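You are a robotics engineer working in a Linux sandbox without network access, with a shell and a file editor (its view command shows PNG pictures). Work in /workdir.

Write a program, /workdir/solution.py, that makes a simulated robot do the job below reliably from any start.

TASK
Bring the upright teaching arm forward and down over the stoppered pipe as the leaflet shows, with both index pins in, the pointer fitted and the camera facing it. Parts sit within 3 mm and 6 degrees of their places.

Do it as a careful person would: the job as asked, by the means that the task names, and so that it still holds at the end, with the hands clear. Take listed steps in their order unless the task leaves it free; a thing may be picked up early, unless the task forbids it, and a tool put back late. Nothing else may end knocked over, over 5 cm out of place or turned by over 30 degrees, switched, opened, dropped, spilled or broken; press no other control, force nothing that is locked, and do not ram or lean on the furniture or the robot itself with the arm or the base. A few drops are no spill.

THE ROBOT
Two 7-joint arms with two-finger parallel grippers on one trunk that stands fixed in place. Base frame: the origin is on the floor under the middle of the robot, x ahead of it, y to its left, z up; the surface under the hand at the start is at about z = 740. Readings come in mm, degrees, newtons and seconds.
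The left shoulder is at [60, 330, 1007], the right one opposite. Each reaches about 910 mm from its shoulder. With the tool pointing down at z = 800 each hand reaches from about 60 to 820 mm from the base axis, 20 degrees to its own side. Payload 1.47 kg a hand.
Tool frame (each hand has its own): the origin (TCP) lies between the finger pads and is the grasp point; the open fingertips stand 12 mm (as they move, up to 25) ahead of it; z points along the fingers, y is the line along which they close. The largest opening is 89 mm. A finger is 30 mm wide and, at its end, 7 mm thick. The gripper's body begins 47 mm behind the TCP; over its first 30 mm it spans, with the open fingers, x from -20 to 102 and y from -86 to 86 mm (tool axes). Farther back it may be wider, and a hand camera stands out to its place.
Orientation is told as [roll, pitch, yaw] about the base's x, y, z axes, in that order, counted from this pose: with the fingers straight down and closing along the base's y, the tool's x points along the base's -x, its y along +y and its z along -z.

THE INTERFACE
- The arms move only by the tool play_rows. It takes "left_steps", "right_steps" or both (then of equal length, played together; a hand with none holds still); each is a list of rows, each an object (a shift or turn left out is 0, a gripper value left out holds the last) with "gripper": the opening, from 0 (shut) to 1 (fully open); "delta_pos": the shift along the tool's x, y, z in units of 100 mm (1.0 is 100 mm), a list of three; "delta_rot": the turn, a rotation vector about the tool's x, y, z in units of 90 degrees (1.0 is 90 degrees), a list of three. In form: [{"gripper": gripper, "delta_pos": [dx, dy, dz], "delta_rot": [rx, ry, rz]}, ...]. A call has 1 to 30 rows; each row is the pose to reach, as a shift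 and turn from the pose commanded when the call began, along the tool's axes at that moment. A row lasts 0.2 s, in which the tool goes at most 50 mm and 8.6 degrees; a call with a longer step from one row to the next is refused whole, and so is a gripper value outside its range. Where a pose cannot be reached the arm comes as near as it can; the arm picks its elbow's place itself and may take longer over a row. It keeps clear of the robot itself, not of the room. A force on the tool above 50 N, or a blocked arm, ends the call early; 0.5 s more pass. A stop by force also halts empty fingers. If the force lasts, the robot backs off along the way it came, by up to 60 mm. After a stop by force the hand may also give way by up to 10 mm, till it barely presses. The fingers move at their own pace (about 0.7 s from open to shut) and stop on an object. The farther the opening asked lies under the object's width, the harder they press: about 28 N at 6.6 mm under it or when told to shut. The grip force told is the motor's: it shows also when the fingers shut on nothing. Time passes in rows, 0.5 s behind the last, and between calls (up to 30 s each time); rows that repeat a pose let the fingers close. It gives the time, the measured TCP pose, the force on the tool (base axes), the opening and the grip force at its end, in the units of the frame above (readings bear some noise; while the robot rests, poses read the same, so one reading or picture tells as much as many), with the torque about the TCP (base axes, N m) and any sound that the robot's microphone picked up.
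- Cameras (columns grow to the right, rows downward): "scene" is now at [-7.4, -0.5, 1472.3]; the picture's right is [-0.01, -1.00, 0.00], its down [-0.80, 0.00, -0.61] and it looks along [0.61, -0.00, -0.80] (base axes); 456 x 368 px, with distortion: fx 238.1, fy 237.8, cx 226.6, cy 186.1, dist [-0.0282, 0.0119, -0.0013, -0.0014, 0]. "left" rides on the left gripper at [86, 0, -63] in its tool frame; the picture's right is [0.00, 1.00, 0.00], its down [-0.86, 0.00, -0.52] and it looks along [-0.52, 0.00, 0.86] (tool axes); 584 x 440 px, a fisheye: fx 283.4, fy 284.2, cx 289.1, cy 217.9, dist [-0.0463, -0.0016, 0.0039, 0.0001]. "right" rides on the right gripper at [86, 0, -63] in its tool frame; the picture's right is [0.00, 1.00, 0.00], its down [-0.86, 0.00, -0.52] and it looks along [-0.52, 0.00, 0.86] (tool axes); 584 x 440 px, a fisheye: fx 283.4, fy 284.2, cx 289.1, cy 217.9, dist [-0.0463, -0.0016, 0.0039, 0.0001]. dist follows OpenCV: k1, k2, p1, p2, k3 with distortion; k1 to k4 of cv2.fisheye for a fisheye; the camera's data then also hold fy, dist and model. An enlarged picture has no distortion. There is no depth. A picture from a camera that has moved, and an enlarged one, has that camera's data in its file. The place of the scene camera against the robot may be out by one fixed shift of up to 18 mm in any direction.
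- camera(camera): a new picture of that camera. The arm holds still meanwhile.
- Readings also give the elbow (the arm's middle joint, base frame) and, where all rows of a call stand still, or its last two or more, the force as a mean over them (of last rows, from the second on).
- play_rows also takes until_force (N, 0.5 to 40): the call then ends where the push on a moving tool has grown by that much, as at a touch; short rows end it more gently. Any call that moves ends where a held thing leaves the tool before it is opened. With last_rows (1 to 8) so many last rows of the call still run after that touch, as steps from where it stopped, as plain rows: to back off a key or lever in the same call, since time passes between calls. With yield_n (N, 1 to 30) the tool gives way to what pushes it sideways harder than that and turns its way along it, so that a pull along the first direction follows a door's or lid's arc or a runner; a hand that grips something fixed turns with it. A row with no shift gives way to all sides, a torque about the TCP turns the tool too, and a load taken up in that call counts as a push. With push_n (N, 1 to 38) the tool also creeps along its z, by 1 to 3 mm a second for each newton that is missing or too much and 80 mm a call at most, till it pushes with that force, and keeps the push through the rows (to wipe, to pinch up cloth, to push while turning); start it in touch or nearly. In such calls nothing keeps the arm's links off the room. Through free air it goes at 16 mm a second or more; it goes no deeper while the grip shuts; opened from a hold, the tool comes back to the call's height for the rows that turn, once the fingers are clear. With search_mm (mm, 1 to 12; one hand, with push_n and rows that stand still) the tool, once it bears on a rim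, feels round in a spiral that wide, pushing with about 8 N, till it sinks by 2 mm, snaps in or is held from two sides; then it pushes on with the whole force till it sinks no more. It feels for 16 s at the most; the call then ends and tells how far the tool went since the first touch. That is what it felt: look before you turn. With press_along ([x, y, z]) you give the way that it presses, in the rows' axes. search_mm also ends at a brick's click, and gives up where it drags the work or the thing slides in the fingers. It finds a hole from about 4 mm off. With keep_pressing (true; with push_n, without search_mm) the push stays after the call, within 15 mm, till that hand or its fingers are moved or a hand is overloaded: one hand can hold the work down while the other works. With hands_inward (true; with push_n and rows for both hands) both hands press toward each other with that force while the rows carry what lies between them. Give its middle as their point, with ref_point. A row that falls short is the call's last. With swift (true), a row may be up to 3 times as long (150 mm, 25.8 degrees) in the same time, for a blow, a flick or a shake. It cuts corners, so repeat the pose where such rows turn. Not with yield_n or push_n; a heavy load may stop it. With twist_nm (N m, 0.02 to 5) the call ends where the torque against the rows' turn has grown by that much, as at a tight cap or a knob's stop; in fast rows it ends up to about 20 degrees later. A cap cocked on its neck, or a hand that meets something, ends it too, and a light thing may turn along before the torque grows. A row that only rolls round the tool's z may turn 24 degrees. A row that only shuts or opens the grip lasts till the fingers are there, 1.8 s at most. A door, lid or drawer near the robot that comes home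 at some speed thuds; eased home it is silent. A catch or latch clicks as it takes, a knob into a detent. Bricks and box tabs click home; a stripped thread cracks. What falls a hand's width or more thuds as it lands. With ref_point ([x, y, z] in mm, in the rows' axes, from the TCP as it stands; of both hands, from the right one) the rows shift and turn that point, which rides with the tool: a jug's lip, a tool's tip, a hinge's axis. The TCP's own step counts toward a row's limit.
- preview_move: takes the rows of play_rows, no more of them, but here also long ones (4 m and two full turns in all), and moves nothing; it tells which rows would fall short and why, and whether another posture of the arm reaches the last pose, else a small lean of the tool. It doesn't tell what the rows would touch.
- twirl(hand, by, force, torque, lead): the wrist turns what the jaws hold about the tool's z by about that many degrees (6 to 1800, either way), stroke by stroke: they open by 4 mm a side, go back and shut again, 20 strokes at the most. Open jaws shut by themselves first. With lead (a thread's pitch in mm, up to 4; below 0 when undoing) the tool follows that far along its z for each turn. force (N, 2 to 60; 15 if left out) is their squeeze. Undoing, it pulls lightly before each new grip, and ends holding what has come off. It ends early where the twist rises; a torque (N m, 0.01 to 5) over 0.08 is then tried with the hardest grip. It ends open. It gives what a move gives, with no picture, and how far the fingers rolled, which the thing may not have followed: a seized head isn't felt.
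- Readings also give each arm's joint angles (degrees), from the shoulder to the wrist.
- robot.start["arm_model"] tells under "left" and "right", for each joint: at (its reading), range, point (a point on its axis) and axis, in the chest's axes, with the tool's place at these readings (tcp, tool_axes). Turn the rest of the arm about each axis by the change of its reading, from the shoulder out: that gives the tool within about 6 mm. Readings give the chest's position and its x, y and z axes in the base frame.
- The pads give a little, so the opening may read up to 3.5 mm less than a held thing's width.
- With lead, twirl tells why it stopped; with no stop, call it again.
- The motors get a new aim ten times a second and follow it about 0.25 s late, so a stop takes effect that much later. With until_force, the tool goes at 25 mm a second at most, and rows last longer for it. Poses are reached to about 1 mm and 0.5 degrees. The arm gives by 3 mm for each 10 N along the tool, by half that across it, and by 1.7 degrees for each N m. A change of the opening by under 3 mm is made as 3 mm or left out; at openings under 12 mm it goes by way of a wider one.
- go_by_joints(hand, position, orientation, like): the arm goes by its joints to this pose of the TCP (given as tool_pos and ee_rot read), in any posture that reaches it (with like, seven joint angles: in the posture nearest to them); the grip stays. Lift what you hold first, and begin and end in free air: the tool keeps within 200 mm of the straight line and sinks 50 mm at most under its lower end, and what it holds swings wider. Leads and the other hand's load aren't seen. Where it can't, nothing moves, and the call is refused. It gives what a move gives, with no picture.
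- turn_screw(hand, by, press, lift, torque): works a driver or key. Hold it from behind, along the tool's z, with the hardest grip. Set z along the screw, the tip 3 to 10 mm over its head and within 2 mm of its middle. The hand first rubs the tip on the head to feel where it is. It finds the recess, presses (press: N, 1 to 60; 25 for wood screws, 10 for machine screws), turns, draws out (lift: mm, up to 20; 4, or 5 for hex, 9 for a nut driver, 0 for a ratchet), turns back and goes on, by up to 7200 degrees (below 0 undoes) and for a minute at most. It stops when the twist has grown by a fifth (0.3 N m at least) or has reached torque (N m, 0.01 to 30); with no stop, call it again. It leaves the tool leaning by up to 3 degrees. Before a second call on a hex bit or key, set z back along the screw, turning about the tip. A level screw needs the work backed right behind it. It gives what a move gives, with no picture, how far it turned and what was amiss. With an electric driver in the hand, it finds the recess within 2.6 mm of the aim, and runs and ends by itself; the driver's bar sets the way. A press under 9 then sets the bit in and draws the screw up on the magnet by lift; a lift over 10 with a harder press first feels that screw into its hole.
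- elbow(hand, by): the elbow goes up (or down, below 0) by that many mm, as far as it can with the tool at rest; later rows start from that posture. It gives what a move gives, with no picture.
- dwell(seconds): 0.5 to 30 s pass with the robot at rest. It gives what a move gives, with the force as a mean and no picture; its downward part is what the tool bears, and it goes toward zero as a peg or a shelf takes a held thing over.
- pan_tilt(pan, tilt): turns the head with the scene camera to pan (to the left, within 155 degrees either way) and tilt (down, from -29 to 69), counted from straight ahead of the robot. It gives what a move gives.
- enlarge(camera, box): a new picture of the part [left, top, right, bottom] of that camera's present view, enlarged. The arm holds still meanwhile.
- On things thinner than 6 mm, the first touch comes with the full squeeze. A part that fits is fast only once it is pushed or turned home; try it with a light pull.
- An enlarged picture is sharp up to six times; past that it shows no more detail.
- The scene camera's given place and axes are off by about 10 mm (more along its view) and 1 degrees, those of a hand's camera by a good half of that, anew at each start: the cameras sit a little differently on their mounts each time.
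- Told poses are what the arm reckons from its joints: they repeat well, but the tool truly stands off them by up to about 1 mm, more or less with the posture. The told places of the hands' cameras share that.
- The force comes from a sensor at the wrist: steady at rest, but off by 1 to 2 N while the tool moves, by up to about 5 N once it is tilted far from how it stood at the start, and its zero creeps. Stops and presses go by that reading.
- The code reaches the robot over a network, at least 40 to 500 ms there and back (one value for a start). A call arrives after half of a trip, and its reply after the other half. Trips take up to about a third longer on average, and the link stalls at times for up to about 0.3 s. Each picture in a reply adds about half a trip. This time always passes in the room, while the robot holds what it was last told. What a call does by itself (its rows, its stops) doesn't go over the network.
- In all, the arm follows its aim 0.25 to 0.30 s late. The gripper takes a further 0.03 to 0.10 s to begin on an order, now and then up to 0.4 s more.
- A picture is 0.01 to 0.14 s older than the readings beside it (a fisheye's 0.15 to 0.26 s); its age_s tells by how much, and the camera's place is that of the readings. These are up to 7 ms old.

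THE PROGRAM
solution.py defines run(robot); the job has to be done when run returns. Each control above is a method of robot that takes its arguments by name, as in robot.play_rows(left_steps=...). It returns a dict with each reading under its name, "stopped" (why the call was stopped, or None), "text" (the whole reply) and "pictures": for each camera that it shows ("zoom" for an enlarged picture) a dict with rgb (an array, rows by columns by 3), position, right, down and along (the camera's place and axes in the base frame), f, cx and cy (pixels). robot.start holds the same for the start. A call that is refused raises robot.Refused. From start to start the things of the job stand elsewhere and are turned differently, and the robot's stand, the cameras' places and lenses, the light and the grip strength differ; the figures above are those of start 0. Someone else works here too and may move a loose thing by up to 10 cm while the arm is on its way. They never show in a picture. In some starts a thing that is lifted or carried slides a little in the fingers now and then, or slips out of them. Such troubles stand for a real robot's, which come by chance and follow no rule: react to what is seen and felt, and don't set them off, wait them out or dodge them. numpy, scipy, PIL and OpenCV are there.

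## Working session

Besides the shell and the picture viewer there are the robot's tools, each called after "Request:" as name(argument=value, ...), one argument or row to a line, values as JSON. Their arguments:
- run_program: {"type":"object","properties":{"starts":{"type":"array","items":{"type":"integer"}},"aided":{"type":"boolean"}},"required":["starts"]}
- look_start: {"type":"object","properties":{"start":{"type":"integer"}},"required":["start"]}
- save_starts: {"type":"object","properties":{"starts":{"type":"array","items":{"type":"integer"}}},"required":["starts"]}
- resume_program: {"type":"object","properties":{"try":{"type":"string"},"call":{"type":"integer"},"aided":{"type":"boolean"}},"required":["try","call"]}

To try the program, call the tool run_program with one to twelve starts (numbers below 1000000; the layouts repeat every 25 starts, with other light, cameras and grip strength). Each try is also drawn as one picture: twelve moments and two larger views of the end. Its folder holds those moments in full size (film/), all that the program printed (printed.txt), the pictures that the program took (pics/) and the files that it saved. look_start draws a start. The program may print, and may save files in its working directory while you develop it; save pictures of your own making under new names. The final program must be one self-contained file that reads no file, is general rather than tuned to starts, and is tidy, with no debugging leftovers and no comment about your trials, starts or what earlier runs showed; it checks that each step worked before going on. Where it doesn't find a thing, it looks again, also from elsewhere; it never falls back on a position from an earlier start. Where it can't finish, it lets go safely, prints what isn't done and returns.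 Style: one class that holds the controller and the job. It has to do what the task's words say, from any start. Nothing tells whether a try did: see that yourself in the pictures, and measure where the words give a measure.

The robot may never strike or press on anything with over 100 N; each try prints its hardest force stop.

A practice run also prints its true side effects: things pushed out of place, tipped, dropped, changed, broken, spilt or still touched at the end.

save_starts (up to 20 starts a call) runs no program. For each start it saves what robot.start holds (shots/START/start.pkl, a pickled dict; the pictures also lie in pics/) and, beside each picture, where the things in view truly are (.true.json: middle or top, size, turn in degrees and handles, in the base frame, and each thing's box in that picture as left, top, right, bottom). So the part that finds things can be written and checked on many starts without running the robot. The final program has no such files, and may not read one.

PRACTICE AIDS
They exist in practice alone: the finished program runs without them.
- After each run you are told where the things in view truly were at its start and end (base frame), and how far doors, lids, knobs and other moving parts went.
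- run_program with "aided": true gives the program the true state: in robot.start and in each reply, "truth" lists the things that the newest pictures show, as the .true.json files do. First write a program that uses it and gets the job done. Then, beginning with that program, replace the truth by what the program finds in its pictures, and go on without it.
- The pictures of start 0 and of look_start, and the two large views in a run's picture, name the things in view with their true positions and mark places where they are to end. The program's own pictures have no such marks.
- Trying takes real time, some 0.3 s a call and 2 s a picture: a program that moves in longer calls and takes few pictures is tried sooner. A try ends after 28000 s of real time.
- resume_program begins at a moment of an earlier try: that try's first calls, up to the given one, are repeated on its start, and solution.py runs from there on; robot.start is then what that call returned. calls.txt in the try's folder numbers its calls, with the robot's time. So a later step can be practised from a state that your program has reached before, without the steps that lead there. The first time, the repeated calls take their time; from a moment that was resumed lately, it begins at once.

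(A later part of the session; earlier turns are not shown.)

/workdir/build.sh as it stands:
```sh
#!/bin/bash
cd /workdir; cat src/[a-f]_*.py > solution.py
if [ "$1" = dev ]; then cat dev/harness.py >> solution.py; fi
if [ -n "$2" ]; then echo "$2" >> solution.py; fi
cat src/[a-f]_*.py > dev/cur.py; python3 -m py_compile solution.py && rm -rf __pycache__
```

```bash
cd /workdir; cat src/e_seeing.py; cat dev/harness.py; cat dev/state.py; cat dev/rec.sh
```

```text
    # -------------------------------------------------------------------------------- seeing

    def develop(self, camera, shot):
        """A picture with its camera's pose and the fingers that block its view."""
        picture = dict(shot, camera=camera, cx=shot['cx'] - 0.5, cy=shot['cy'] - 0.5,  # to pixel centres
                       soft=cv2.GaussianBlur(shot['rgb'].astype(np.float32), (0, 0), 0.6))
        if camera == 'scene':
            return dict(picture, eye=told_pose(shot), fingers=[])
        tool = self.tool(camera)
        return dict(picture, tool=tool, eye=tool @ self.eye[camera],
                    fingers=solids(moved(tool, hand_shapes(self.state[camera + '_opening']))))

    def snap(self):
        return self.develop(self.hand, self.call('camera', camera=self.hand)['pictures'][self.hand])

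    def zoom(self, *spots):
        """Enlarged pictures of those spots, each a point and a size, that are in the hand's view."""
        hand, pictures = self.hand, []
        lens, eye = self.lens[hand], self.tool(hand) @ self.eye[hand]
        for point, size in spots:
            centre = project(lens, point, eye)
            if in_view(lens, centre)[0]:
                half = np.clip(size / 2 * lens['f'] / norm(point - eye[:3, 3]), 45, 130)
                frame = np.clip([centre[0] - half, centre[0] + half], 0, lens['rgb'].shape[1::-1])
                reply = self.call('enlarge', camera=hand, box=frame.astype(int).ravel().tolist())
                pictures.append(self.develop(hand, reply['pictures']['zoom']))
        return pictures

    def look_from(self, target, heading, slant, distance):
        """Points the hand's camera at a spot of the kit's frame. Tells whether it could."""
        hand = self.hand
        axes = turn(Z, heading) @ turn(Y, 31 - slant) @ DOWN
        eye = pose(axes=axes) @ self.eye[hand]
        spot, view = apply(self.kit, target), pose(-eye[:3, 2] * distance - eye[:3, 3], axes)
        hinge = unit(np.cross(Z, self.shoulder(hand) - spot))
        points, bodies = self.hull(WIDEST), self.obstacles(hand)
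        for lean in (0, 8, 16):
            goal = pose(spot, turn(hinge, lean) @ self.kit[:3, :3]) @ view
            route = (clearance(apply(goal, points), bodies) > 20
                     and self.route(hand, self.joints(hand), [goal], points, bodies))
            if route:
                self.travel(route, WIDEST)
                return True
        return False

    def spot_kit(self, picture):
        """The kit's pose as one picture shows it, or None.

        The fit starts from the blue socket and the red turntable, and from where the kit is thought to be.
        """
        masks, best = colour_masks(picture), (0.4, None)
        guesses = [] if self.kit is None else [self.kit @ pose((0, y, 0)) for y in (0, -10, 10)]
        sockets, turntables = (
            [on_level(picture, centre, TABLE + height)[0, :2] for centre, area, _ in blobs(masks[colour])]
            for colour, height in (('blue', 23), ('red', 38)))
        for socket, rim in product(sockets, turntables):
            line = socket - rim - 28 * unit(rim - picture['eye'][:2, 3])
            yaw = np.degrees(np.arctan2(line[1], line[0]) - np.arctan2(SOCKET[1], SOCKET[0]))
            if abs(norm(line) - norm(SOCKET)) < 25 and abs(yaw) < 45:
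                guesses.append(pose((*socket, TABLE), turn(Z, yaw)) @ pose((-SOCKET[0], -SOCKET[1], 0)))
        for guess in guesses:
            x, hits, marks = fit_outlines([picture], lambda x: kit_shapes(guess @ nudge(x), self.angles),
                                          (10, 10, 10, 0.7, 0.7, 4), (12, 8, 5, 3, 2))
            best = max(best, (hits.sum() / (marks.sum() + 50), guess @ nudge(x)), key=lambda b: b[0])
        return best[1]

    def find_kit(self):
        """Finds the kit roughly, and then the leaflet behind it, with the head's camera."""
        for pan, tilt in ((0, 50), (15, 45), (-15, 45), (40, 50), (-40, 50), (0, 62)):
            self.call('pan_tilt', pan=pan, tilt=tilt)
            reply = self.call('enlarge', camera='scene', box=[130, 90, 330, 270])
            picture = self.develop('scene', reply['pictures']['zoom'])
            seen = self.spot_kit(picture)
            if seen is not None:
                self.kit = levelled(seen)
                picture['eye'] = self.kit @ inv(seen) @ picture['eye']
                return self.find_leaflet([picture], (100, 180, 12), (5, 20, 3))
        raise RuntimeError('the teaching arm was not found')

    def find_leaflet(self, pictures, reach, step):
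        """Moves the leaflet, by up to a reach in x, y and yaw, to where its foot best parts it from the mat."""
        line = box((0,), np.arange(-300, 301, 12), (0,))
        marks = np.vstack([line + across for across in ((3, 0, 6), (12, 0, 22), (-5, 0, 0))])
        signs = np.where((marks[:, 2] > 0) & (abs(marks[:, 1]) < 210), -1, 1)
        places = [self.leaflet_place @ pose((x, y, 0), turn(Z, yaw))
                  for x, y, yaw in product(*(np.arange(-r, r + 1, s) for r, s in zip(reach, step)))]
        points, scores = np.vstack([apply(self.kit @ place, marks) for place in places]), 0
        self.leaflet = []
        for picture in pictures:
            votes = (colour_masks(picture)['mat'] * 2 - 1) * self.open_view(picture, 0)
            pixels = project(picture, points)
            seen = in_view(picture, pixels)
            columns, rows = (pixels * seen[:, None]).round().astype(int).T
            scores += (votes[rows, columns] * seen).reshape(len(places), -1) @ signs
        if scores.max() > 20:
            self.leaflet_place = places[scores.argmax()]
        self.leaflet = moved(self.kit @ self.leaflet_place, LEAFLET)

    def calibrate(self):
        """Fits the kit's pose and both hand cameras' mounts to pictures from several sides."""
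        ring, disc, pictures = (20, -190, 15), (-22, 0, 85), []
        views = {'right': [((0, -150, 40), 0, 45, 400), ((0, -60, 110), 0, 80, 330), (disc, 0, 75, 200),
                           (ring, -70, 31, 165), ((0, -170, 20), -180, 15, 270), (ring, -250, 31, 165),
                           ((0, -150, 40), -270, 45, 330)],
                 'left': [((0, -70, 60), 5, 45, 400), ((0, -60, 110), 15, 75, 330), (disc, 15, 50, 200),
                          (ring, 70, 31, 165), ((0, -170, 12), 170, 15, 260), (ring, 250, 31, 165),
                          ((0, -20, 50), 275, 40, 370)]}
        for hand in views:
            self.use(hand)
            for view in views[hand]:
                if not self.look_from(*view):
                    continue
                if view[0] in (ring, disc):
                    pictures += self.zoom((apply(self.kit, view[0]), 150))
                    continue
                picture = self.snap()
                seen = self.spot_kit(picture)
                if seen is not None:
                    pictures.append(dict(picture, seen=seen))
                    self.reconcile(pictures)
            if sum(picture['camera'] == hand and 'seen' in picture for picture in pictures) < 2:
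                raise RuntimeError(f'the {hand} hand did not get a good look at the teaching arm')
        if self.reconcile(pictures, (5, 3, 2, 1.5, 1)) < 0.5:
            raise RuntimeError('the pictures do not agree on where the teaching arm is')
        pictures = [dict(p, eye=p['tool'] @ self.eye[p['camera']]) for p in pictures]
        self.find_leaflet(pictures, (15, 200, 6), (5, 20, 3))
        self.find_leaflet(pictures, (6, 20, 3), (2, 4, 1))
        self.survey(*pictures)

    def centring(self, hand, pictures):
        """The sideways shift of a hand's camera that puts the TCP midway between the open pads."""
        def pads(x):
            pad = box((-14.5 - x[4], 14.5 + x[4]), (45.3 + x[3], 53.3 + x[3]), (-26, 12))
            return [(pad * (1, side, 1), 'dark') for side in (1, -1)]

        views = [dict(p, fingers=[]) for p in pictures if p['camera'] == hand and 'seen' in p]
        x, _, _ = fit_outlines(views, pads, (3, 2, 3, 1, 0.5), (4, 2.5, 1.5, 0.8),
                               lambda x, _: pose(x[:3]) @ self.eye[hand])
        return (self.eye[hand] @ inv(self.told_eye[hand]))[1, 3] + x[1]

    def reconcile(self, pictures, reaches=()):
        """Finds the kit's pose and the mounts that explain where each picture shows the kit.

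        With reaches it goes on to the pictures' edges, allowing for the arm's own small error in
        each, and gives the share of the kit's outlines that lies on them.
        """
        guess, pictures = levelled(self.kit), [dict(p, slot=18 + 3 * k) for k, p in enumerate(pictures)]
        spread = np.r_[(20, 20, 1, 0, 0, 5) + (4, 4, 4, 0.5, 0.5, 0.5) * 2, np.full(3 * len(pictures), 0.4)]
        landmarks = np.vstack([box((-60, 60), (-220, 40), (PLATE,)), [(0, 0, 100)]])

        def mount_of(x, hand):
            return nudge(x[6 + 6 * HANDS.index(hand):]) @ self.told_eye[hand]

        def eye_of(x, picture):
            return pose(x[picture['slot']:][:3]) @ picture['tool'] @ mount_of(x, picture['camera'])

        def misses(scaled):
            x = scaled * spread
            return np.concatenate([scaled] + [
                (project(p, apply(guess @ nudge(x), landmarks), eye_of(x, p))
                 - project(p, apply(p['seen'], landmarks))).ravel() for p in pictures if 'seen' in p])

        x = least_squares(misses, np.zeros(len(spread)), loss='soft_l1', f_scale=2, ftol=1e-4).x * spread
        if reaches:
            x[[7, 13]], spread[[7, 13]] = [self.centring(hand, pictures) for hand in HANDS], 0
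        x, hits, marks = fit_outlines(pictures, lambda x: kit_shapes(guess @ nudge(x), self.angles),
                                      spread, reaches, eye_of, x)
        self.kit, self.eye = guess @ nudge(x), {hand: mount_of(x, hand) for hand in HANDS}
        self.leaflet = moved(self.kit @ self.leaflet_place, LEAFLET)
        return hits.sum() / (marks.sum() + 1)

    def open_view(self, picture, height):
        """Which pixels show this height over the bench with nothing known in the way."""
        rows, columns = picture['rgb'].shape[:2]
        grid = np.dstack(np.meshgrid(np.arange(2, columns, 4), np.arange(2, rows, 4)))
        pixels = grid.reshape(-1, 2)
        points = on_level(picture, pixels, self.kit[2, 3] + height)
        free = in_view(picture, pixels) & within(apply(inv(self.kit), points), BENCH)
        for body in solids(self.scenery()) + picture['fingers']:
            free[free] = ~hidden(picture['eye'][:3, 3], points[free], body, 2, 0)
        free = free.reshape(grid.shape[:2]).astype(np.uint8)
        return cv2.resize(free, (columns, rows), interpolation=cv2.INTER_NEAREST) > 0

    def guesses(self, picture, kind, centre):
        """For each way that a part may rest with its body at this pixel: the odds and its likely poses."""
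        floors = [(0, BENCH), (PLATE, ON_PLATE)]
        if kind == 'stopper' and 'pipe' in self.fitted:  # on the pipe's rim, or in its mouth
            floors += [(PLATE + top, np.add(RING, [[-half], [half]])) for top, half in ((36, 16), (28, 4))]
        for (pitch, roll, odds), (floor, bounds) in product(PARTS[kind]['rests'], floors):
            rest = pose(Z * (self.kit[2, 3] + floor)) @ resting(kind, pitch, roll)
            middle = on_level(picture, centre, middle_of(kind, rest)[2])[0]
            if within(apply(inv(self.kit), middle), bounds) and not (floor and (kind, pitch) == ('pointer', 0)):
                yaws = range(0, 360, 360 if pitch % 180 == 0 and kind != 'camera' else 15)
                yield odds, [pose(middle * (1, 1, 0), turn(Z, yaw)) @ rest for yaw in yaws]

    def possible(self, kind, place):
        """Whether a part at this place would stay out of the bench, and out of the plate if it is on it."""
        place = inv(self.kit) @ place
        corners = corners_of(kind, place)
        over = within(corners, ON_PLATE) & within(middle_of(kind, place), ON_PLATE)
        return (corners[:, 2] > PLATE * over - 3).all()

    def wanted(self):
        """The kinds of the parts that are not fitted yet, each with their number."""
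        return Counter(kind for name, (kind, _, _) in SEATS.items() if name not in self.fitted)

    def detect(self, picture):
        """(score, kind, place) of the parts that the patches of colour in a picture may be."""
        masks, found = colour_masks(picture), []
        low, high = self.open_view(picture, 15), self.open_view(picture, 85)
        origin = picture['eye'][:3, 3]
        width = max(3, round(4.5 * picture['f'] / (origin[2] - self.kit[2, 3])))
        brush = cv2.getStructuringElement(cv2.MORPH_ELLIPSE, (width | 1, width | 1))
        for kind in self.wanted():
            part = PARTS[kind]
            valid = high if kind == 'pointer' else high | low if kind == 'stopper' else low
            mask = cv2.morphologyEx((masks[part['colour']] & valid).astype(np.uint8), cv2.MORPH_CLOSE, brush)
            for centre, area, patch in blobs(cv2.morphologyEx(mask, cv2.MORPH_OPEN, brush)):
                distance = norm(on_level(picture, centre, self.kit[2, 3] + 15) - origin)
                if not 150 < area * (distance / picture['f']) ** 2 < 3500:
                    continue
                for odds, places in self.guesses(picture, kind, centre):
                    scores = [likeness(picture, part['shapes'], place, patch, valid) for place in places]
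                    found.append((odds * max(scores) - distance / 4000, kind, places[np.argmax(scores)]))
        bodies = solids(self.scenery())
        return [(score, kind, place) for score, kind, place in sorted(found, key=lambda guess: -guess[0])
                if score > 0.2 and self.possible(kind, place) and clearance(middle_of(kind, place), bodies) > 3]

    def survey(self, *pictures):
        """Brings the list of loose parts, and the pointer's holder, up to date with pictures."""
        bodies = solids(self.scenery())
        self.loose = [old for old in self.loose if not refuted(pictures, bodies, *old[1:])]
        found = [(*guess, picture) for picture in pictures for guess in self.detect(picture)]
        for score, kind, place, picture in sorted(found, key=lambda guess: -guess[0]):
            middle, best, others = middle_of(kind, place), 0.35, []
            sight = unit(middle - picture['eye'][:3, 3])
            for old in self.loose:
                off = middle_of(*old[1:]) - middle
                alike = PARTS[old[1]]['colour'] == PARTS[kind]['colour']
                if norm(np.cross(off, sight) if alike else off) < 16:
                    best = max(best, old[0])
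                else:
                    others.append(old)
            if [old[1] for old in others].count(kind) >= self.wanted()[kind]:
                score *= 0.6  # the kit has no more of these
            if score > best and not refuted(pictures, bodies, kind, place):
                self.loose = others + [(score, kind, place)]
                if kind == 'pointer' and place[2, 2] > 0.9:
                    self.find_holder(picture, place)

    def forget(self, middle):
        self.loose = [old for old in self.loose if norm(middle_of(*old[1:]) - middle) >= 20]

    def find_holder(self, picture, pointer):
        """Turns the holder about the pointer that stands in it till its top shows least of the mat."""
        top, mat = box((-18, 0, 18), range(-15, 86, 10), (28,)), colour_masks(picture)['mat']

        def bare(place):
            pixels = project(picture, apply(place, top))
            seen = in_view(picture, pixels)
            columns, rows = pixels[seen].round().astype(int).T
            return mat[rows, columns].sum() + 0.5 * (~seen).sum()

        places = [pose((*pointer[:2, 3], self.kit[2, 3]), turn(Z, yaw)) for yaw in range(0, 360, 4)]
        self.holder = moved(min(places, key=bare), HOLDER)

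    def refine(self, pictures, things=(), kit_spread=KIT_FIXED, reaches=(5, 3, 1.5, 0.8), but=()):
        """Fits the kit and some things, each (kind, place, frame, spread in that frame), to pictures."""
        def unpack(x):
            return self.kit @ nudge(x), self.angles + x[6:9], [
                frame @ nudge(x[9 + 6 * k:]) @ inv(frame) @ place
                for k, (_, place, frame, _) in enumerate(things)]

        def build(x):
            kit, angles, places = unpack(x)
            shapes = [shape for thing, place in zip(things, places)
                      for shape in moved(place, PARTS[thing[0]]['shapes'])]
            shapes += [(corners, colour if any(kit_spread) else None) for corners, colour in kit_shapes(kit, angles)]
            return shapes + self.fitted_shapes(kit, angles, but)

        x, hits, marks = fit_outlines(pictures, build, np.concatenate([kit_spread, *(t[3] for t in things)]), reaches)
        groups = [PARTS[thing[0]]['shapes'] for thing in things] + [BASE] + LINKS
        starts = np.cumsum([0] + [len(shapes) for shapes in groups[:-1]])
        return Fit(*unpack(x), np.add.reduceat(hits, starts) / (np.add.reduceat(marks, starts) + 5))



# ======================= dev harness (not part of the final program) =======================
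import pickle, time, traceback, sys
np.set_printoptions(precision=1, suppress=True, linewidth=200)
LOG = open('log.txt', 'w')
def log(*a): print(*a, file=LOG, flush=True)
_print = print
def print(*a, **k):
    _print(*a, **k)
    if 'file' not in k: _print('>>>', *a, file=LOG, flush=True)
def six(t): return np.r_[t[:3, 3], Rotation.from_matrix(t[:3, :3]).as_rotvec(degrees=True)]
def rpy(t): return Rotation.from_matrix(t[:3, :3] @ DOWN).as_euler('xyz', degrees=True)
def slim(p): return {k: v for k, v in p.items() if k not in ('soft', 'masks')}
import warnings; warnings.filterwarnings('ignore', message='Gimbal')
class Dev(TeachingArmJob):
    n = 0; pics = []; fits = []; truth = {}; states = {}
    def call(self, control, **a):
        try: r = super().call(control, **a); self.n += 1
        except self.robot.Refused as e: log('  REFUSED', control, str(a)[:200], e); self.n += 1; raise
        if r.get('truth'): self.truth = r['truth']
        h = self.hand
        if control in ('play_rows', 'go_by_joints') and h:
            rows = a.get(h + '_steps', [])
            extra = [l for l in r['text'].split('\n') if l and not l.startswith(('t:', 'left_', 'right_', 'chest', 'head', 'stop', 'truth')) and 'joints allow' not in l]
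            log('  #%d t%.0f' % (self.n, r['t']), control[:2], h[0], len(rows), {k: v for k, v in a.items() if k in ('until_force', 'push_n')} or '',
                self.tool(h)[:3, 3], rpy(self.tool(h)).round(), 'F', np.array(r[h + '_force']), 'op', r[h + '_opening'],
                'J', self.joints(h).round().astype(int).tolist(), ('dJ%.0f' % abs(self.joints(h) - a['like']).max() if 'like' in a else ''), (r['stopped'] or '')[:150], ' '.join(extra)[:200])
        return r
    def develop(self, camera, shot):
        p = super().develop(camera, shot); p['n'] = self.n; p['truth'] = self.truth
        if camera != 'scene': p['tool'] = self.tool(camera); p['opening'] = self.state[camera + '_opening']
        self.pics.append(p); return p
    def tr(self, word):
        return [(t['centre'], t.get('yaw'), t.get('tilt')) for t in self.truth if word in t['name']]
    def tang(self): return [t['now'] for w in JOINTS for t in self.truth if t['name'].endswith(w) and 'now' in t]
    def refine(self, pictures, things=(), kit_spread=(0,) * 9, reaches=(5, 3, 1.5, 0.8), but=()):
        out = super().refine(pictures, things, kit_spread, reaches, but)
        who = next(f.name for f in traceback.extract_stack()[-2::-1] if f.name not in ('fit', '<genexpr>', 'best_fit'))
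        self.fits.append(dict(who=who, pics=[p['n'] for p in pictures], things=things, kit_spread=kit_spread, reaches=reaches, but=but, out=tuple(out), kit=self.kit, angles=self.angles, fitted=dict(self.fitted)))
        log('  fit%d' % (len(self.fits) - 1), who, [p['n'] for p in pictures], *([t[0], six(inv(t[2]) @ p @ inv(t[1]) @ t[2])] for t, p in zip(things, out[2])),
            *(('kit', six(inv(self.kit) @ out[0])[:3], out[1]) if any(kit_spread) else ()), 'share', np.array(out[3]) * 100,
            *(('TRUE', self.tang()) if who == 'measure' else ()))
        return out
    def calibrate(self):
        log('rough kit', six(self.kit), 'leaflet', six(self.leaflet_place))
        super().calibrate()
        with np.printoptions(precision=2): log('kit', six(self.kit), 'mounts', *(six(self.eye[h] @ inv(self.told_eye[h])) for h in HANDS))
        for s, k, p in self.loose: log('  loose %.2f' % s, k, middle_of(k, p), p[:3, 2])
    def examine(self, kind, place, pictures, lean=0.5):
        r, share = super().examine(kind, place, pictures, lean)
        log('  examine', kind, 'share %.2f' % share, 'pics', [p['n'] for p in pictures], apply(r, (0, 0, max(c[:, 2].max() for c, _ in PARTS[kind]['shapes']) / 2)), 'tilt %.0f' % angle_between(r[:3, 2], Z), r[:2, 2], 'TRUE', self.tr(kind if kind != 'pipe' else 'practice'))
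        return r, share
    def study(self, kind, place):
        self.studies = getattr(self, 'studies', 0) + 1
        if self.studies > 5: raise SystemError('too many studies')
        log('  study', kind, middle_of(kind, place)); return super().study(kind, place)
    def survey(self, *pictures):
        super().survey(*pictures)
        if len(pictures) < 5: log('  survey', [p['n'] for p in pictures], *('%s%.2f%s/%.0f' % (k[:3], s, middle_of(k, p).round().astype(int).tolist(), angle_between(p[:3, 2], Z)) for s, k, p in self.loose), 'TRUE', self.kind and self.tr(self.kind if self.kind != 'pipe' else 'practice'))
    def put_down(self):
        super().put_down(); log('  put down', self.kind, middle_of(*self.loose[-1][1:]), 'tilt %.0f' % angle_between(self.loose[-1][2][:3, 2], Z))
    def travel(self, route, opening=None):
        if self.held is None or DROPS.get(self.name, 0) <= 0 or (self.aim[self.hand] @ self.held)[2, 3] > 1100 or RNG.random() < 0.15: return super().travel(route, opening)
        DROPS[self.name] -= 1; hand, (goal, corners, _) = self.hand, route
        way = np.vstack([np.linspace(a, b, int(length([a, b]) / 10) + 2)[1:] for a, b in zip(corners, corners[1:])])
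        tools = self.chain(hand, way)[0]; k = int(RNG.integers(0, len(way)))
        for c in corners[1:]:
            i = np.argmin(abs(way - c).sum(1))
            if i < k: self.go_by_joints(tools[i], way[i])
        self.go_by_joints(tools[k], way[k]); pace = RNG.uniform(15, 40); path = []
        for t in tools[k + 1:]:
            d, a = apart(t, path[-1] if path else tools[k])
            if d > pace or a > 5: path.append(t)
        path = (path + [path[-1] if path else tools[k]] * 4)[:4]; rows = []; log('  DROP', self.name, 'from', (tools[k] @ self.held)[:3, 3], 'pace %.0f' % pace)
        for i, t in enumerate(path):
            c = six(inv(self.aim[hand]) @ t); rows.append(dict(delta_pos=(c[:3] / 100).tolist(), delta_rot=(c[3:] / 90).tolist()))
            if i >= 1: rows[-1]['gripper'] = (self.opening() + 10) / WIDEST
        try: self.call('play_rows', **{hand + '_steps': rows})
        except self.robot.Refused: self.set_fingers(self.opening() + 10)
        self.aim[hand] = self.tool(hand); self.set_fingers(0); self.check_grip(); self.held = None
        raise RuntimeError('forced drop left the part in the fingers')
    def inspect(self, name):
        r = super().inspect(name); log('  inspect', name, None if r is None else (misfit(SEATS[name][0], self.fitted[name]), self.fitted[name][:2, 2] * 57.3), 'TRUE', self.tr(SEATS[name][0] if name != 'pipe' else 'practice'), self.tang()); return r
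    def plan_pick(self, name, place):
        t0 = time.time(); r = super().plan_pick(name, place); log('  pick', name, r and r[:3], '%.1fs' % (time.time() - t0)); return r
    def persist(self, step, *a):
        log('STEP', step.__name__, *a, 'call', self.n)
        self.states[self.n] = pickle.loads(pickle.dumps({k: v for k, v in self.__dict__.items() if k not in ('robot', 'troubles', 'state', 'lens', 'steps')}))
        self.states[self.n]['state'] = {k: v for k, v in self.state.items() if k not in ('pictures', 'text')}
        if not DROPS: return super().persist(step, *a)
        try: return super().persist(step, *a)
        except self.troubles as e:
            print('STEP FAILED', a, e)
            if self.held is not None or a in (('pipe',), ()): raise
RESUME = None; LOST = None; COUNT = 99; DROPS = {}; RNG = np.random.default_rng()
def make(robot):
    if not RESUME: return Dev(robot)
    import glob
    d = pickle.load(open(glob.glob('/workdir/runs/%s*/dev.pkl' % RESUME[0])[0], 'rb')); st = d['states'][RESUME[1]]
    job = Dev.__new__(Dev); job.__dict__.update(st); job.robot = robot; job.troubles = (RuntimeError, robot.Refused)
    job.__dict__.setdefault('trail', {h: [] for h in HANDS}); job.fitted = job.fitted if isinstance(job.fitted, dict) else {n: pose() for n in job.fitted}
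    job.state.update(robot.start); job.lens = d.get('lens') or {h: next(p for n, p in d['pics'].items() if p['camera'] == h and p.get('model') == 'fisheye') for h in HANDS}
    job.n = RESUME[1]; k = sorted(d['states']).index(RESUME[1]) + d.get('first', 0) if len(RESUME) < 3 else RESUME[2]
    if LOST:
        job.aim = {h: job.tool(h) for h in HANDS}; job.loose = [o for o in job.loose if o[1] != LOST]; job.trail = {h: [] for h in HANDS}; job.kind = LOST
    job.first = k; steps = job.steps()[k:k + COUNT]; job.steps = lambda: steps
    return job
def run(robot):
    job = make(robot); t0 = time.time()
    try:
        job.work()
    except Exception:
        log(traceback.format_exc()); _print(traceback.format_exc()[-900:])
    finally:
        _print('real %.0fs, robot %.0fs, %d calls' % (time.time() - t0, job.state['t'], job.n))
        pickle.dump(dict(pics={p['n']: slim(p) for p in job.pics}, fits=job.fits, states=job.states, eye=job.eye, told_eye=job.told_eye, kit=job.kit, first=getattr(job, 'first', 0), lens={h: slim(p) for h, p in job.lens.items()}), open('dev.pkl', 'wb'))
exec(open('/workdir/dev/sim.py').read().split("def go2")[0])
def restore(run,key,hand,J,opening):
    d=pickle.load(open(glob.glob(f'/workdir/runs/{run}*/dev.pkl')[0],'rb'));j=Sim.__new__(Sim);j.__dict__.update(d['states'][key]);j.robot=R();j.troubles=(RuntimeError,R.Refused)
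    j.notes=[];j.cpu=0;j.t0=0;j.bad=[];j.hand=hand;j.state[hand+'_joint angles']=np.array(J,float);j.state[hand+'_opening']=opening
    t=j.chain(hand,np.array([J],float))[0][0];j.state[hand+'_tool_pos']=t[:3,3];j.state[hand+'_ee_rot']=Rotation.from_matrix(t[:3,:3]@DOWN).as_euler('xyz',degrees=True);j.aim[hand]=t;j.cmd=dict(j.aim);return j
#!/bin/bash
# rec.sh RUN [FROM] [TO] [WIDTH]: recovery summary
f=$(ls /workdir/runs/$1*/log.txt | head -1)
awk -v a="${2:-STEP}" -v b="$3" 'index($0,a){on=1} b!="" && on && index($0,b){exit} on' $f | grep -E "^STEP|DROP|>>>|examine [a-z]|study|pick|put down|inspect [a-z]|survey|stopped|REFUSED|Error|push_n" | sed -E 's/ +/ /g; s/\[ /[/g; s/ J \[[^]]*\]//; s/array//g; s/np.float64//g; s/[()]//g; s/\.0\b//g; s/stopped in row ([0-9]+) [a-z ]+: the force on the tool changed.*/TOUCH\1/; s/.until_force.: /uf/; s/, / /g; s/\.( |\])/\1/g; s/-0( |\])/0\1/g' | cut -c1-${4:-200}
```

```bash
cd /workdir; cat src/c_vision.py; cat /tmp/c.py /tmp/d.py; cat dev/sim_drop.py
```

```text
# ---------------------------------------------------------------------------------- pictures

# How the logarithms of red, green and blue step up at the edge of a shape of each colour.
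TINTS = {'dark': (0, -1, 0), 'yellow': (1, 0, -1), 'red': (1, -1, 0), 'warm': (1, -1, 0),
         'lime': (0, 1, -1), 'blue': (-1, 0, 1), 'cyan': (-1, 1, 0)}

# The kit's pose, its angles and some things' places, as fitted to pictures; then, for each thing,
# for the kit's base and for its links, the share of its outline that lies on edges.
Fit = namedtuple('Fit', 'kit angles places shares')


def best_fit(fits, enough):
    """The first fit in which the first thing has a share that is enough, or else the best one."""
    best = None
    for fit in fits:
        if best is None or fit.shares[0] > best.shares[0]:
            best = fit
        if best.shares[0] > enough:
            break
    return best


def told_pose(shot):
    return pose(shot['position'], np.transpose([shot['right'], shot['down'], shot['along']]))


def project(picture, points, eye=None):
    """Pixels of points in the base frame."""
    eye = picture['eye'] if eye is None else eye
    x, y, z = ((np.atleast_2d(points) - eye[:3, 3]) @ eye[:3, :3]).T
    if picture.get('model') == 'fisheye':
        off = np.hypot(x, y) + 1e-9
        angle = np.minimum(np.arctan2(off, z), 1.5)
        scale = angle * np.polyval([*picture['dist'][::-1], 1], angle ** 2) / off
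    else:
        scale = 1 / np.maximum(z, 1e-3)
    return np.c_[picture['f'] * x * scale + picture['cx'],
                 picture.get('fy', picture['f']) * y * scale + picture['cy']]


def on_level(picture, pixels, height):
    """Where the rays of these pixels meet a level; far away if they don't."""
    flat = (np.atleast_2d(pixels) - (picture['cx'], picture['cy'])) / (
        picture['f'], picture.get('fy', picture['f']))
    rays = np.c_[flat, np.ones(len(flat))]
    if picture.get('model') == 'fisheye':
        angle = off = norm(flat, axis=1) + 1e-9
        for _ in range(6):
            angle = off / np.polyval([*picture['dist'][::-1], 1], angle ** 2)
        rays = np.c_[flat * (np.sin(angle) / off)[:, None], np.cos(angle)]
    rays = rays @ picture['eye'][:3, :3].T
    origin = picture['eye'][:3, 3]
    return origin + rays * (abs(origin[2] - height) / np.maximum(-rays[:, 2:], 1e-3))


def in_view(picture, pixels):
    rows, columns = picture['rgb'].shape[:2]
    inside = within(pixels, ((4, 4), (columns - 5, rows - 5)))
    if picture.get('model') == 'fisheye':
        inside &= norm(pixels - (picture['cx'], picture['cy']), axis=1) < 0.92 * picture['f']
    return inside


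def colour_masks(picture):
    """Which pixels have the colours of the parts and of the bench's mat."""
    if 'masks' not in picture:
        soft = cv2.GaussianBlur(picture['soft'], (0, 0), 0.5 if 'model' in picture else 1.5)
        red, green, blue = np.log(soft + 10).transpose(2, 0, 1)
        warm, sunny = red - green, green - blue
        masks = dict(yellow=(sunny > 0.75) & (warm > 0.05), lime=(sunny > 0.6) & (warm < -0.08),
                     red=(warm > 0.6) & (sunny < 0.6), blue=(sunny < -0.17) & (warm < -0.12),
                     cyan=(warm < -0.3) & (abs(sunny + 0.03) < 0.14))
        plain = ~np.any(list(masks.values()), axis=0)
        masks['mat'] = plain & (sunny - warm > 0.17) & (warm < 0)
        level = np.median(green[masks['mat']]) if masks['mat'].mean() > 0.02 else 4.6
        dim = level - green
        masks['dark'] = plain & (dim > 0.15) & (sunny - warm < 0.1 + 0.15 * dim) | masks['cyan']
        picture['masks'] = masks
    return picture['masks']


def blobs(mask):
    """Centre, area and pixels of each larger patch of a mask."""
    count, labels, stats, centres = cv2.connectedComponentsWithStats(mask.astype(np.uint8))
    return [(centres[k], stats[k, 4], labels == k) for k in range(1, count) if stats[k, 4] >= 15]


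def likeness(picture, shapes, place, patch, valid):
    """How well a part at this place covers a patch of colour: 1 at best."""
    pixels = [project(picture, corners) for corners, _ in moved(place, shapes)]
    rows, columns = patch.shape
    left, top = np.clip(np.vstack(pixels).min(0) - 6, 0, (columns - 1, rows - 1)).astype(int)
    right, bottom = np.clip(np.vstack(pixels).max(0) + 7, 1, (columns, rows)).astype(int)
    window = np.s_[top:bottom, left:right]
    label = np.zeros(patch[window].shape, np.uint8)
    facing = (picture['eye'][:3, 3] - place[:3, 3]) @ place[:3, 1] > 20
    for index, (corners, (_, colour)) in enumerate(zip(pixels, shapes)):
        if index < 2 or colour == 'cyan' and facing:
            hull = cv2.convexHull(np.clip((corners - (left, top)) * 8, -2e4, 2e4).astype(np.int32))
            cv2.fillConvexPoly(label, hull, {'plain': 1, 'cyan': 3}.get(colour, 2), shift=3)
    masks, seen = colour_masks(picture), valid[window]
    body, steel, lenses = label >= 2, (label == 1) & seen, (label == 3) & seen
    shared = np.count_nonzero(body & patch[window])
    score = shared / (np.count_nonzero(body & seen) + 0.5 * np.count_nonzero(body & ~seen)
                      + np.count_nonzero(patch) - shared)
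    slack = 0.02 * np.count_nonzero(body) + 1
    bare = np.count_nonzero(steel & masks['mat'][window])
    score *= 1 - 0.4 * (bare + 0.3 * slack) / (np.count_nonzero(steel) + slack)
    cyan = masks['cyan'][window] & patch[window]
    return score * (1 - 0.3 * np.count_nonzero(cyan ^ lenses) / (np.count_nonzero(cyan | lenses) + slack))


def refuted(pictures, bodies, kind, place):
    """Whether most pictures with a clear view of a part's place show none of its colour there."""
    points, votes = middle_of(kind, place) + box((-5, 0, 5), (-5, 0, 5), (-3, 3)), 0
    for picture in pictures:
        pixels = project(picture, points)
        if in_view(picture, pixels).all() and not any(
                hidden(picture['eye'][:3, 3], points, body, 3).any() for body in bodies + picture['fingers']):
            columns, rows = pixels.round().astype(int).T
            votes += 1 if colour_masks(picture)[PARTS[kind]['colour']][rows, columns].mean() > 0.15 else -1.5
    return votes < 0


def reversed_camera(pictures, place):
    """Whether the pictures show the mast camera's lenses on the other side than this place has them."""
    votes = 0
    for picture in pictures:
        facing = unit(picture['eye'][:3, 3] - middle_of('camera', place)) @ place[:3, 1]
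        side, levels = np.sign(facing), []
        for xs, y in (((-15, -13, -11, 11, 13, 15), 12.8), ((-3, 0, 3), 11)):  # on the lenses, and between
            pixels = project(picture, apply(place, box(xs, (y * side,), (58, 60, 62))))
            if abs(facing) > 0.15 and in_view(picture, pixels).all():
                columns, rows = pixels.round().astype(int).T
                levels.append(np.log(np.median(picture['soft'][rows, columns], 0) + 12) @ (-1, 2, 0))
        if len(levels) == 2:
            votes += facing * np.sign(levels[0] - levels[1] - 0.35)
    return votes < 0


def outline(picture, eye, shapes, bodies):
    """Marks along the visible outlines of shapes, each as a blend of two of their corners."""
    origin, marks, offset = eye[:3, 3], [], 0
    for index, (corners, colour) in enumerate(shapes):
        rays = corners - origin
        ahead = unit(rays.mean(0))
        if colour and (rays @ ahead).min() > 5:
            right = unit(np.cross(eye[:3, 1], ahead))
            flat = np.c_[rays @ right, rays @ np.cross(ahead, right)] / (rays @ ahead)[:, None]
            first = cv2.convexHull((flat * 1000).astype(np.float32), returnPoints=False).ravel()
            second = np.roll(first, -1)
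            run = np.r_[0, np.cumsum(norm(flat[second] - flat[first], axis=1))] * picture['f']
            along = np.arange(3.5, run[-1], max(7, run[-1] / 200))
            side = np.searchsorted(run, along) - 1
            marks.append(np.c_[first[side] + offset, second[side] + offset, np.full(len(side), index),
                               (along - run[side]) / (run[side + 1] - run[side])])
        offset += len(corners)
    marks = np.vstack(marks + [np.zeros((0, 4))])
    (first, second, shape), blend = marks[:, :3].astype(int).T, marks[:, 3:]
    corners = np.vstack([corners for corners, _ in shapes])
    edge = corners[second] - corners[first]
    points = corners[first] + blend * edge
    pixels = project(picture, points, eye)
    tangent = project(picture, points + 1e-3 * edge, eye) - pixels
    keep = in_view(picture, pixels)
    for index, body in enumerate(bodies + picture['fingers']):
        test = keep & (shape != index)
        if body and test.any():
            keep[test] = ~hidden(origin, points[test], body)
    found = dict(first=first, second=second, blend=blend, shape=shape, pixel=pixels,
                 normal=tangent[:, ::-1] * (1, -1) / (norm(tangent, axis=1)[:, None] + 1e-12),
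                 size=norm(points - origin, axis=1) / picture['f'])
    return {key: values[keep] for key, values in found.items()}


def find_edges(picture, marks, shapes, reach):
    """For each mark, the pixel of the best edge within reach across it, and whether there is one."""
    limit = np.maximum(reach / marks['size'], 1.5)[:, None]
    half = int(limit.max() * 2 + 8)
    steps = np.arange(-half, half + 1) / 2
    normal, profile = marks['normal'], 0
    for aside in (-1.5, 0, 1.5):
        start = marks['pixel'] + aside * normal[:, ::-1] * (1, -1)
        at = (start[:, None] + steps[:, None] * normal[:, None]).astype(np.float32)
        profile = profile + cv2.remap(picture['soft'], at, None, cv2.INTER_LINEAR,
                                      borderMode=cv2.BORDER_REPLICATE) / 3
    rise, steps = np.log((profile[:, :-6] + 12) / (profile[:, 6:] + 12)), steps[3:-3]
    tints = np.array([TINTS.get(shapes[index][1], (0, 0, 0)) for index in marks['shape']])
    contrast = np.where(tints.any(1)[:, None], np.einsum('nsc,nc->ns', rise, tints), abs(rise).max(2))
    peaks = (contrast >= np.roll(contrast, 1, 1)) & (contrast >= np.roll(contrast, -1, 1))
    merit = np.where(peaks & (abs(steps) <= limit), contrast * np.exp(-0.7 * (steps / limit) ** 2), -1)
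    best = np.arange(len(merit)), merit.argmax(1)
    change = (profile[:, :-6] - profile[:, 6:])[best]
    slope = np.maximum(np.einsum('nsc,nc->ns', profile[:, 2:-4] - profile[:, 4:-2], change), 0)
    shift = steps[best[1]]
    for _ in range(3):
        weight = (slope ** 2 + 1e-6) * np.exp(-(steps - shift[:, None]) ** 2 / 8)
        shift = weight @ steps / weight.sum(1)
    return marks['pixel'] + shift[:, None] * normal, (merit[best] > 0) & (contrast[best] > 0.13)


def fit_outlines(pictures, build, spread, reaches, eye_of=lambda x, picture: picture['eye'], x=None):
    """Finds the x, expected within spread of zero, for which build(x) lies on the pictures' edges.

    Gives x and, for each shape, how many of its marks lie on an edge and how many it has.
    """
    spread = np.array(spread, float)
    free = np.flatnonzero(spread)
    x = np.zeros(len(spread)) if x is None else x.copy()
    hits = shape = np.zeros(0, int)
    shapes = build(x)
    for reach in reaches:
        shapes = build(x)
        bodies = [solid(corners) for corners, _ in shapes]
        views = [(picture, outline(picture, eye_of(x, picture), shapes, bodies)) for picture in pictures]
        views = [(picture, marks) for picture, marks in views if len(marks['size'])]
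        if not views:
            return x, np.zeros(len(shapes)), np.zeros(len(shapes))
        for picture, marks in views:
            marks['edge'], marks['found'] = find_edges(picture, marks, shapes, reach)

        def misses(x):
            corners, out = np.vstack([corners for corners, _ in build(x)]), []
            for picture, m in views:
                points = corners[m['first']] * (1 - m['blend']) + corners[m['second']] * m['blend']
                off = project(picture, points, eye_of(x, picture)) - m['edge']
                out.append((off * m['normal']).sum(1) * m['size'])
            return np.concatenate(out)

        found, size, shape = (np.concatenate([marks[key] for _, marks in views])
                              for key in ('found', 'size', 'shape'))
        miss, step = misses(x), np.zeros(len(free))
        slopes = np.array([(misses(x + probe) - miss) / 0.01 for probe in np.eye(len(x))[free] * 0.01]).T
        for _ in range(12):
            outlying = (miss + slopes @ step) / np.maximum(max(reach / 4, 0.3), size / 2)
            weight = found / (1 + outlying ** 2) ** 2 / np.maximum(size, 0.15) ** 2 / 5
            step = -np.linalg.solve(slopes.T @ (weight[:, None] * slopes) + np.diag(spread[free] ** -2),
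                                    slopes.T @ (weight * miss) + x[free] / spread[free] ** 2)
        x[free] += step
        hits = found & (abs(miss + slopes @ step) < np.maximum(0.5, 0.8 * size))
    return x, np.bincount(shape, hits, len(shapes)), np.bincount(shape, minlength=len(shapes))


exec(open('/workdir/dev/state.py').read())
j=restore('030_start30',96,'right',[60,-31,-10,149,0,65,-128],88.8);j.state['left_joint angles']=EASY_JOINTS
for pitch in (0,60,180):
  for xy in ((253,-302),(240,300),(230,0),(300,-330)):
    place=pose((*xy,740))@resting('stopper',pitch,0);t0=time.time()
    j.loose=[(1,'stopper',place)];r=j.plan_pick('stopper',place);print(pitch,xy,r and (r[:3],r[3][1][-1]),'%.0fs'%(time.time()-t0))
exec(open('/workdir/dev/state.py').read())
j=restore('030_start86',255,'left',EASY_JOINTS,88.8);print(j.leaflet_place[:3,3],j.kit[:3,3])
place=pose((722,-10,740),turn(Z,174))@resting('pin',90,0);place=pose(np.array((722,-10,748))-apply(place,(0,0,28)))@place
print(middle_of('pin',place),place[:3,2]);j.loose=[o for o in j.loose if o[1]!='pin']+[(1,'pin',place)]
for h in HANDS:print(h,len(j.grasps(h,'pin',place,j.obstacles(h,place))))
t0=time.time();r=j.plan_pick('elbow pin',place);print(r and r[:3],time.time()-t0)
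# dry run: one part lies where it might have dropped
exec(open('/workdir/dev/sim.py').read().split("def go2")[0])
ORDER=list(SEATS)
ZONE={'pipe':((-220,70),(-280,120)),'stopper':((-220,70),(-280,120)),'shoulder pin':((-200,-20),(-200,80)),'elbow pin':((-200,30),(-200,40)),'pointer':((-170,90),(-380,-110)),'camera':((-220,90),(-380,-150))}
def drop(a,verbose=False):
    name,seed=a;rng=np.random.default_rng(seed*7+ORDER.index(name));n=seed%12
    r=R();r.start=pickle.load(open(f'/workdir/shots/{n}/start.pkl','rb'));j=Sim(r);j.verbose=verbose
    Y,L,holder=truth(n);j.setup(Y,L,holder,pose((rng.uniform(100,160),rng.uniform(-215,-90),0),turn(Z,rng.uniform(-7,7))))
    for h in HANDS:j.hand=h;j.go_by_joints(PARKED[h],EASY_JOINTS)
    j.find_kit();j.survey();j.hand=SEATS[name][2];k=ORDER.index(name);kind=SEATS[name][0]
    for o in ORDER[:k+1]:
        j.loose.remove(next(x for x in j.loose if x[1]==SEATS[o][0])) if False else j.loose.pop([x[1] for x in j.loose].index(SEATS[o][0]))
        if o!=name:j.fitted[o]=pose()
    if k>1:j.angles=ANGLES.copy()
    bodies=[b for b in j.obstacles(j.hand) if b[2][2]>741]
    while True:
        rs=PARTS[kind]['rests'];rs=rs[1:] if kind in('pointer','camera') else rs[:1] if kind=='pin' else rs
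        pitch,roll,_=rs[rng.integers(len(rs))];x,y=(rng.uniform(*z) for z in ZONE[name]);on=within((x,y),ON_PLATE)
        place=j.kit@pose((x,y,PLATE*on),turn(Z,rng.uniform(0,360)))@resting(kind,pitch,roll)
        pts=np.vstack([apply(place,skin(box(*zip(c.min(0),c.max(0))),5)) for c,_ in PARTS[kind]['shapes'][:2] if np.ptp(c,axis=0).min()>1]);pts=pts[pts[:,2]>740.5+PLATE*on]
        if clearance(pts+Z*.3,bodies)>0.3:break
    j.loose.append((.8,kind,place));t0=time.time();res='OK'
    j.find=lambda nm:next((x[2] for x in j.loose[::-1] if x[1]==kind))
    try:j.install(name)
    except RuntimeError as e:res='FAIL '+str(e)
    return '%s/%d p%d/%d (%d,%d) ax%s %.0fs %s | %s %s'%(name,seed,pitch,roll,x,y,place[:2,2].round(1).tolist(),time.time()-t0,' '.join(x for x in j.notes if x[0]!='^'),res,j.bad[:1] or '')
if __name__=='__main__':
    if sys.argv[1]=='v':print(drop((sys.argv[2],int(sys.argv[3])),True))
    else:
        from multiprocessing import Pool
        with Pool(2) as P:
            for l in P.imap(drop,[(n,s) for n in (sys.argv[3:] or ORDER) for s in range(int(sys.argv[1]),int(sys.argv[2]))]):print(l,flush=True)
```

```bash
cd /workdir; ./build.sh; tail -3 solution.py; cp -r src dev/src_v4
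```

```text
def run(robot):
    TeachingArmJob(robot).work()
```

Request:
run_program(
  starts=[125,126,127,128],
  aided=false,
)

```text
start 125: the program ran to its end; ended at 897 s after 448 calls; force stops 0; side effects: none; picture: runs/032_start125/film.png
truly, at the start (base frame, mm): index pin middle [465.0, 4.0, 748.0], turned -79.0 degrees; index pin middle [504.0, -114.0, 748.0], turned -91.0 degrees; practice pipe middle [535.0, 235.0, 758.0], turned 150.0 degrees; pipe stopper middle [761.0, 150.0, 748.0], turned -145.0 degrees; mast camera middle [401.0, -145.0, 752.0], turned -157.0 degrees; teach pointer middle [659.0, -262.0, 797.0], turned -83.0 degrees; teaching wrist middle [627.0, 110.0, 1039.0], turned to -0.0 degrees (shut -10.0, open 95.0); teaching forearm middle [657.0, 110.0, 973.0], turned to -0.0 degrees (shut -10.0, open 95.0); teaching upper arm middle [628.0, 110.0, 896.0], turned to -0.0 degrees (shut -10.0, open 55.0)
truly, at the end (base frame, mm): index pin middle [601.0, 90.0, 845.0], turned -90.0 degrees; index pin middle [634.0, 11.0, 896.0], turned -90.0 degrees; practice pipe middle [623.0, -55.0, 770.0], turned 162.0 degrees; pipe stopper middle [623.0, -55.0, 788.0], turned 4.0 degrees; mast camera middle [668.0, -104.0, 787.0], turned -89.0 degrees; teach pointer middle [623.0, -54.0, 853.0], turned -69.0 degrees
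truly, parts that move: teaching wrist turns from -10 (shut) to 95 (open) degrees: -0 at the start, -0 to 69.7 on the way, 69.6 at the end; teaching forearm turns from -10 (shut) to 95 (open) degrees: -0 at the start, -0 to 71.7 on the way, 70.4 at the end; teaching upper arm turns from -10 (shut) to 55 (open) degrees: -0 at the start, -0 to 40.9 on the way, 39.8 at the end
The fingers missed the stopper.
Trying again: the stopper slipped out of the fingers.
solution.py:1668: UserWarning: Gimbal lock detected. Setting third angle to zero since it is not possible to uniquely determine all angles.
  self.travel(route, opening)
The teaching arm is set up.

start 126: the program ran to its end; ended at 537 s after 341 calls; force stops 0; side effects: none; picture: runs/032_start126/film.png
truly, at the start (base frame, mm): index pin middle [474.0, 78.0, 748.0], turned -52.0 degrees; index pin middle [462.0, -7.0, 748.0], turned -89.0 degrees; practice pipe middle [462.0, 191.0, 758.0], turned 160.0 degrees; pipe stopper middle [663.0, 287.0, 748.0], turned 131.0 degrees; mast camera middle [605.0, -164.0, 752.0], turned 142.0 degrees; teach pointer middle [439.0, -132.0, 797.0], turned -125.0 degrees; teaching wrist middle [627.0, 160.0, 1039.0], turned to -0.0 degrees (shut -10.0, open 95.0); teaching forearm middle [657.0, 160.0, 973.0], turned to -0.0 degrees (shut -10.0, open 95.0); teaching upper arm middle [628.0, 160.0, 896.0], turned to -0.0 degrees (shut -10.0, open 55.0); tool holder middle [466.0, -151.0, 754.0], turned -125.0 degrees
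truly, at the end (base frame, mm): index pin middle [634.0, 61.0, 895.0], turned -90.0 degrees; index pin middle [601.0, 141.0, 845.0], turned -90.0 degrees; practice pipe middle [624.0, -5.0, 770.0], turned 172.0 degrees; pipe stopper middle [623.0, -5.0, 788.0], turned 140.0 degrees; mast camera middle [668.0, -54.0, 787.0], turned -90.0 degrees; teach pointer middle [623.0, -5.0, 853.0], turned -124.0 degrees; yellow hose plug middle [468.0, -509.0, 747.0], turned 90.0 degrees
truly, parts that move: teaching wrist turns from -10 (shut) to 95 (open) degrees: -0 at the start, -0 to 70.4 on the way, 70 at the end; teaching forearm turns from -10 (shut) to 95 (open) degrees: -0 at the start, -0 to 69.6 on the way, 69.6 at the end; teaching upper arm turns from -10 (shut) to 55 (open) degrees: -0 at the start, -0 to 41.3 on the way, 40.3 at the end
solution.py:1668: UserWarning: Gimbal lock detected. Setting third angle to zero since it is not possible to uniquely determine all angles.
  self.travel(route, opening)
Trying again: the camera slipped out of the fingers.
The teaching arm is set up.

start 127: the program ran to its end; ended at 681 s after 407 calls; force stops 0; side effects: none; picture: runs/032_start127/film.png
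truly, at the start (base frame, mm): index pin middle [469.0, -14.0, 748.0], turned -63.0 degrees; index pin middle [485.0, -78.0, 748.0], turned -65.0 degrees; practice pipe middle [654.0, 251.0, 758.0], turned -10.0 degrees; pipe stopper middle [619.0, 191.0, 748.0], turned -141.0 degrees; mast camera middle [466.0, -147.0, 752.0], turned -15.0 degrees; teach pointer middle [607.0, -319.0, 797.0], turned -70.0 degrees; teaching wrist middle [627.0, 60.0, 1039.0], turned to -0.0 degrees (shut -10.0, open 95.0); teaching forearm middle [657.0, 60.0, 973.0], turned to -0.0 degrees (shut -10.0, open 95.0); teaching upper arm middle [628.0, 60.0, 896.0], turned to -0.0 degrees (shut -10.0, open 55.0)
truly, at the end (base frame, mm): index pin middle [601.0, 40.0, 845.0], turned -90.0 degrees; index pin middle [634.0, -39.0, 896.0], turned -90.0 degrees; practice pipe middle [623.0, -105.0, 770.0], turned -40.0 degrees; pipe stopper middle [624.0, -106.0, 788.0], turned 175.0 degrees; mast camera middle [668.0, -154.0, 787.0], turned -90.0 degrees; teach pointer middle [623.0, -105.0, 854.0], turned -65.0 degrees
truly, parts that move: teaching wrist turns from -10 (shut) to 95 (open) degrees: -0 at the start, -0.2 to 70.7 on the way, 70.3 at the end; teaching forearm turns from -10 (shut) to 95 (open) degrees: -0 at the start, -0 to 71.4 on the way, 70.2 at the end; teaching upper arm turns from -10 (shut) to 55 (open) degrees: -0 at the start, -0 to 40.9 on the way, 39.9 at the end
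solution.py:1668: UserWarning: Gimbal lock detected. Setting third angle to zero since it is not possible to uniquely determine all angles.
  self.travel(route, opening)
The teaching arm is set up.

start 128: the program ran to its end; ended at 648 s after 396 calls; force stops 0; side effects: none; picture: runs/032_start128/film.png
truly, at the start (base frame, mm): index pin middle [459.0, 42.0, 748.0], turned -119.0 degrees; index pin middle [475.0, -83.0, 748.0], turned -70.0 degrees; practice pipe middle [370.0, 104.0, 758.0], turned 161.0 degrees; pipe stopper middle [594.0, 295.0, 748.0], turned 26.0 degrees; mast camera middle [409.0, -151.0, 775.0], turned -79.0 degrees; teach pointer middle [514.0, -317.0, 797.0], turned -65.0 degrees; teaching wrist middle [627.0, 60.0, 1039.0], turned to -0.0 degrees (shut -10.0, open 95.0); teaching forearm middle [657.0, 60.0, 973.0], turned to -0.0 degrees (shut -10.0, open 95.0); teaching upper arm middle [628.0, 60.0, 896.0], turned to -0.0 degrees (shut -10.0, open 55.0); tool holder middle [545.0, -303.0, 754.0], turned -65.0 degrees
truly, at the end (base frame, mm): index pin middle [601.0, 40.0, 845.0], turned -90.0 degrees; index pin middle [634.0, -39.0, 896.0], turned -90.0 degrees; practice pipe middle [623.0, -105.0, 770.0], turned 132.0 degrees; pipe stopper middle [623.0, -104.0, 788.0], turned 11.0 degrees; mast camera middle [668.0, -154.0, 787.0], turned -90.0 degrees; teach pointer middle [623.0, -104.0, 853.0], turned -67.0 degrees
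truly, parts that move: teaching wrist turns from -10 (shut) to 95 (open) degrees: -0 at the start, -0 to 70.3 on the way, 70.2 at the end; teaching forearm turns from -10 (shut) to 95 (open) degrees: -0 at the start, -0 to 71.3 on the way, 70.6 at the end; teaching upper arm turns from -10 (shut) to 55 (open) degrees: -0 at the start, -0 to 40.8 on the way, 39.9 at the end
solution.py:1668: UserWarning: Gimbal lock detected. Setting third angle to zero since it is not possible to uniquely determine all angles.
  self.travel(route, opening)
The teaching arm is set up.
```

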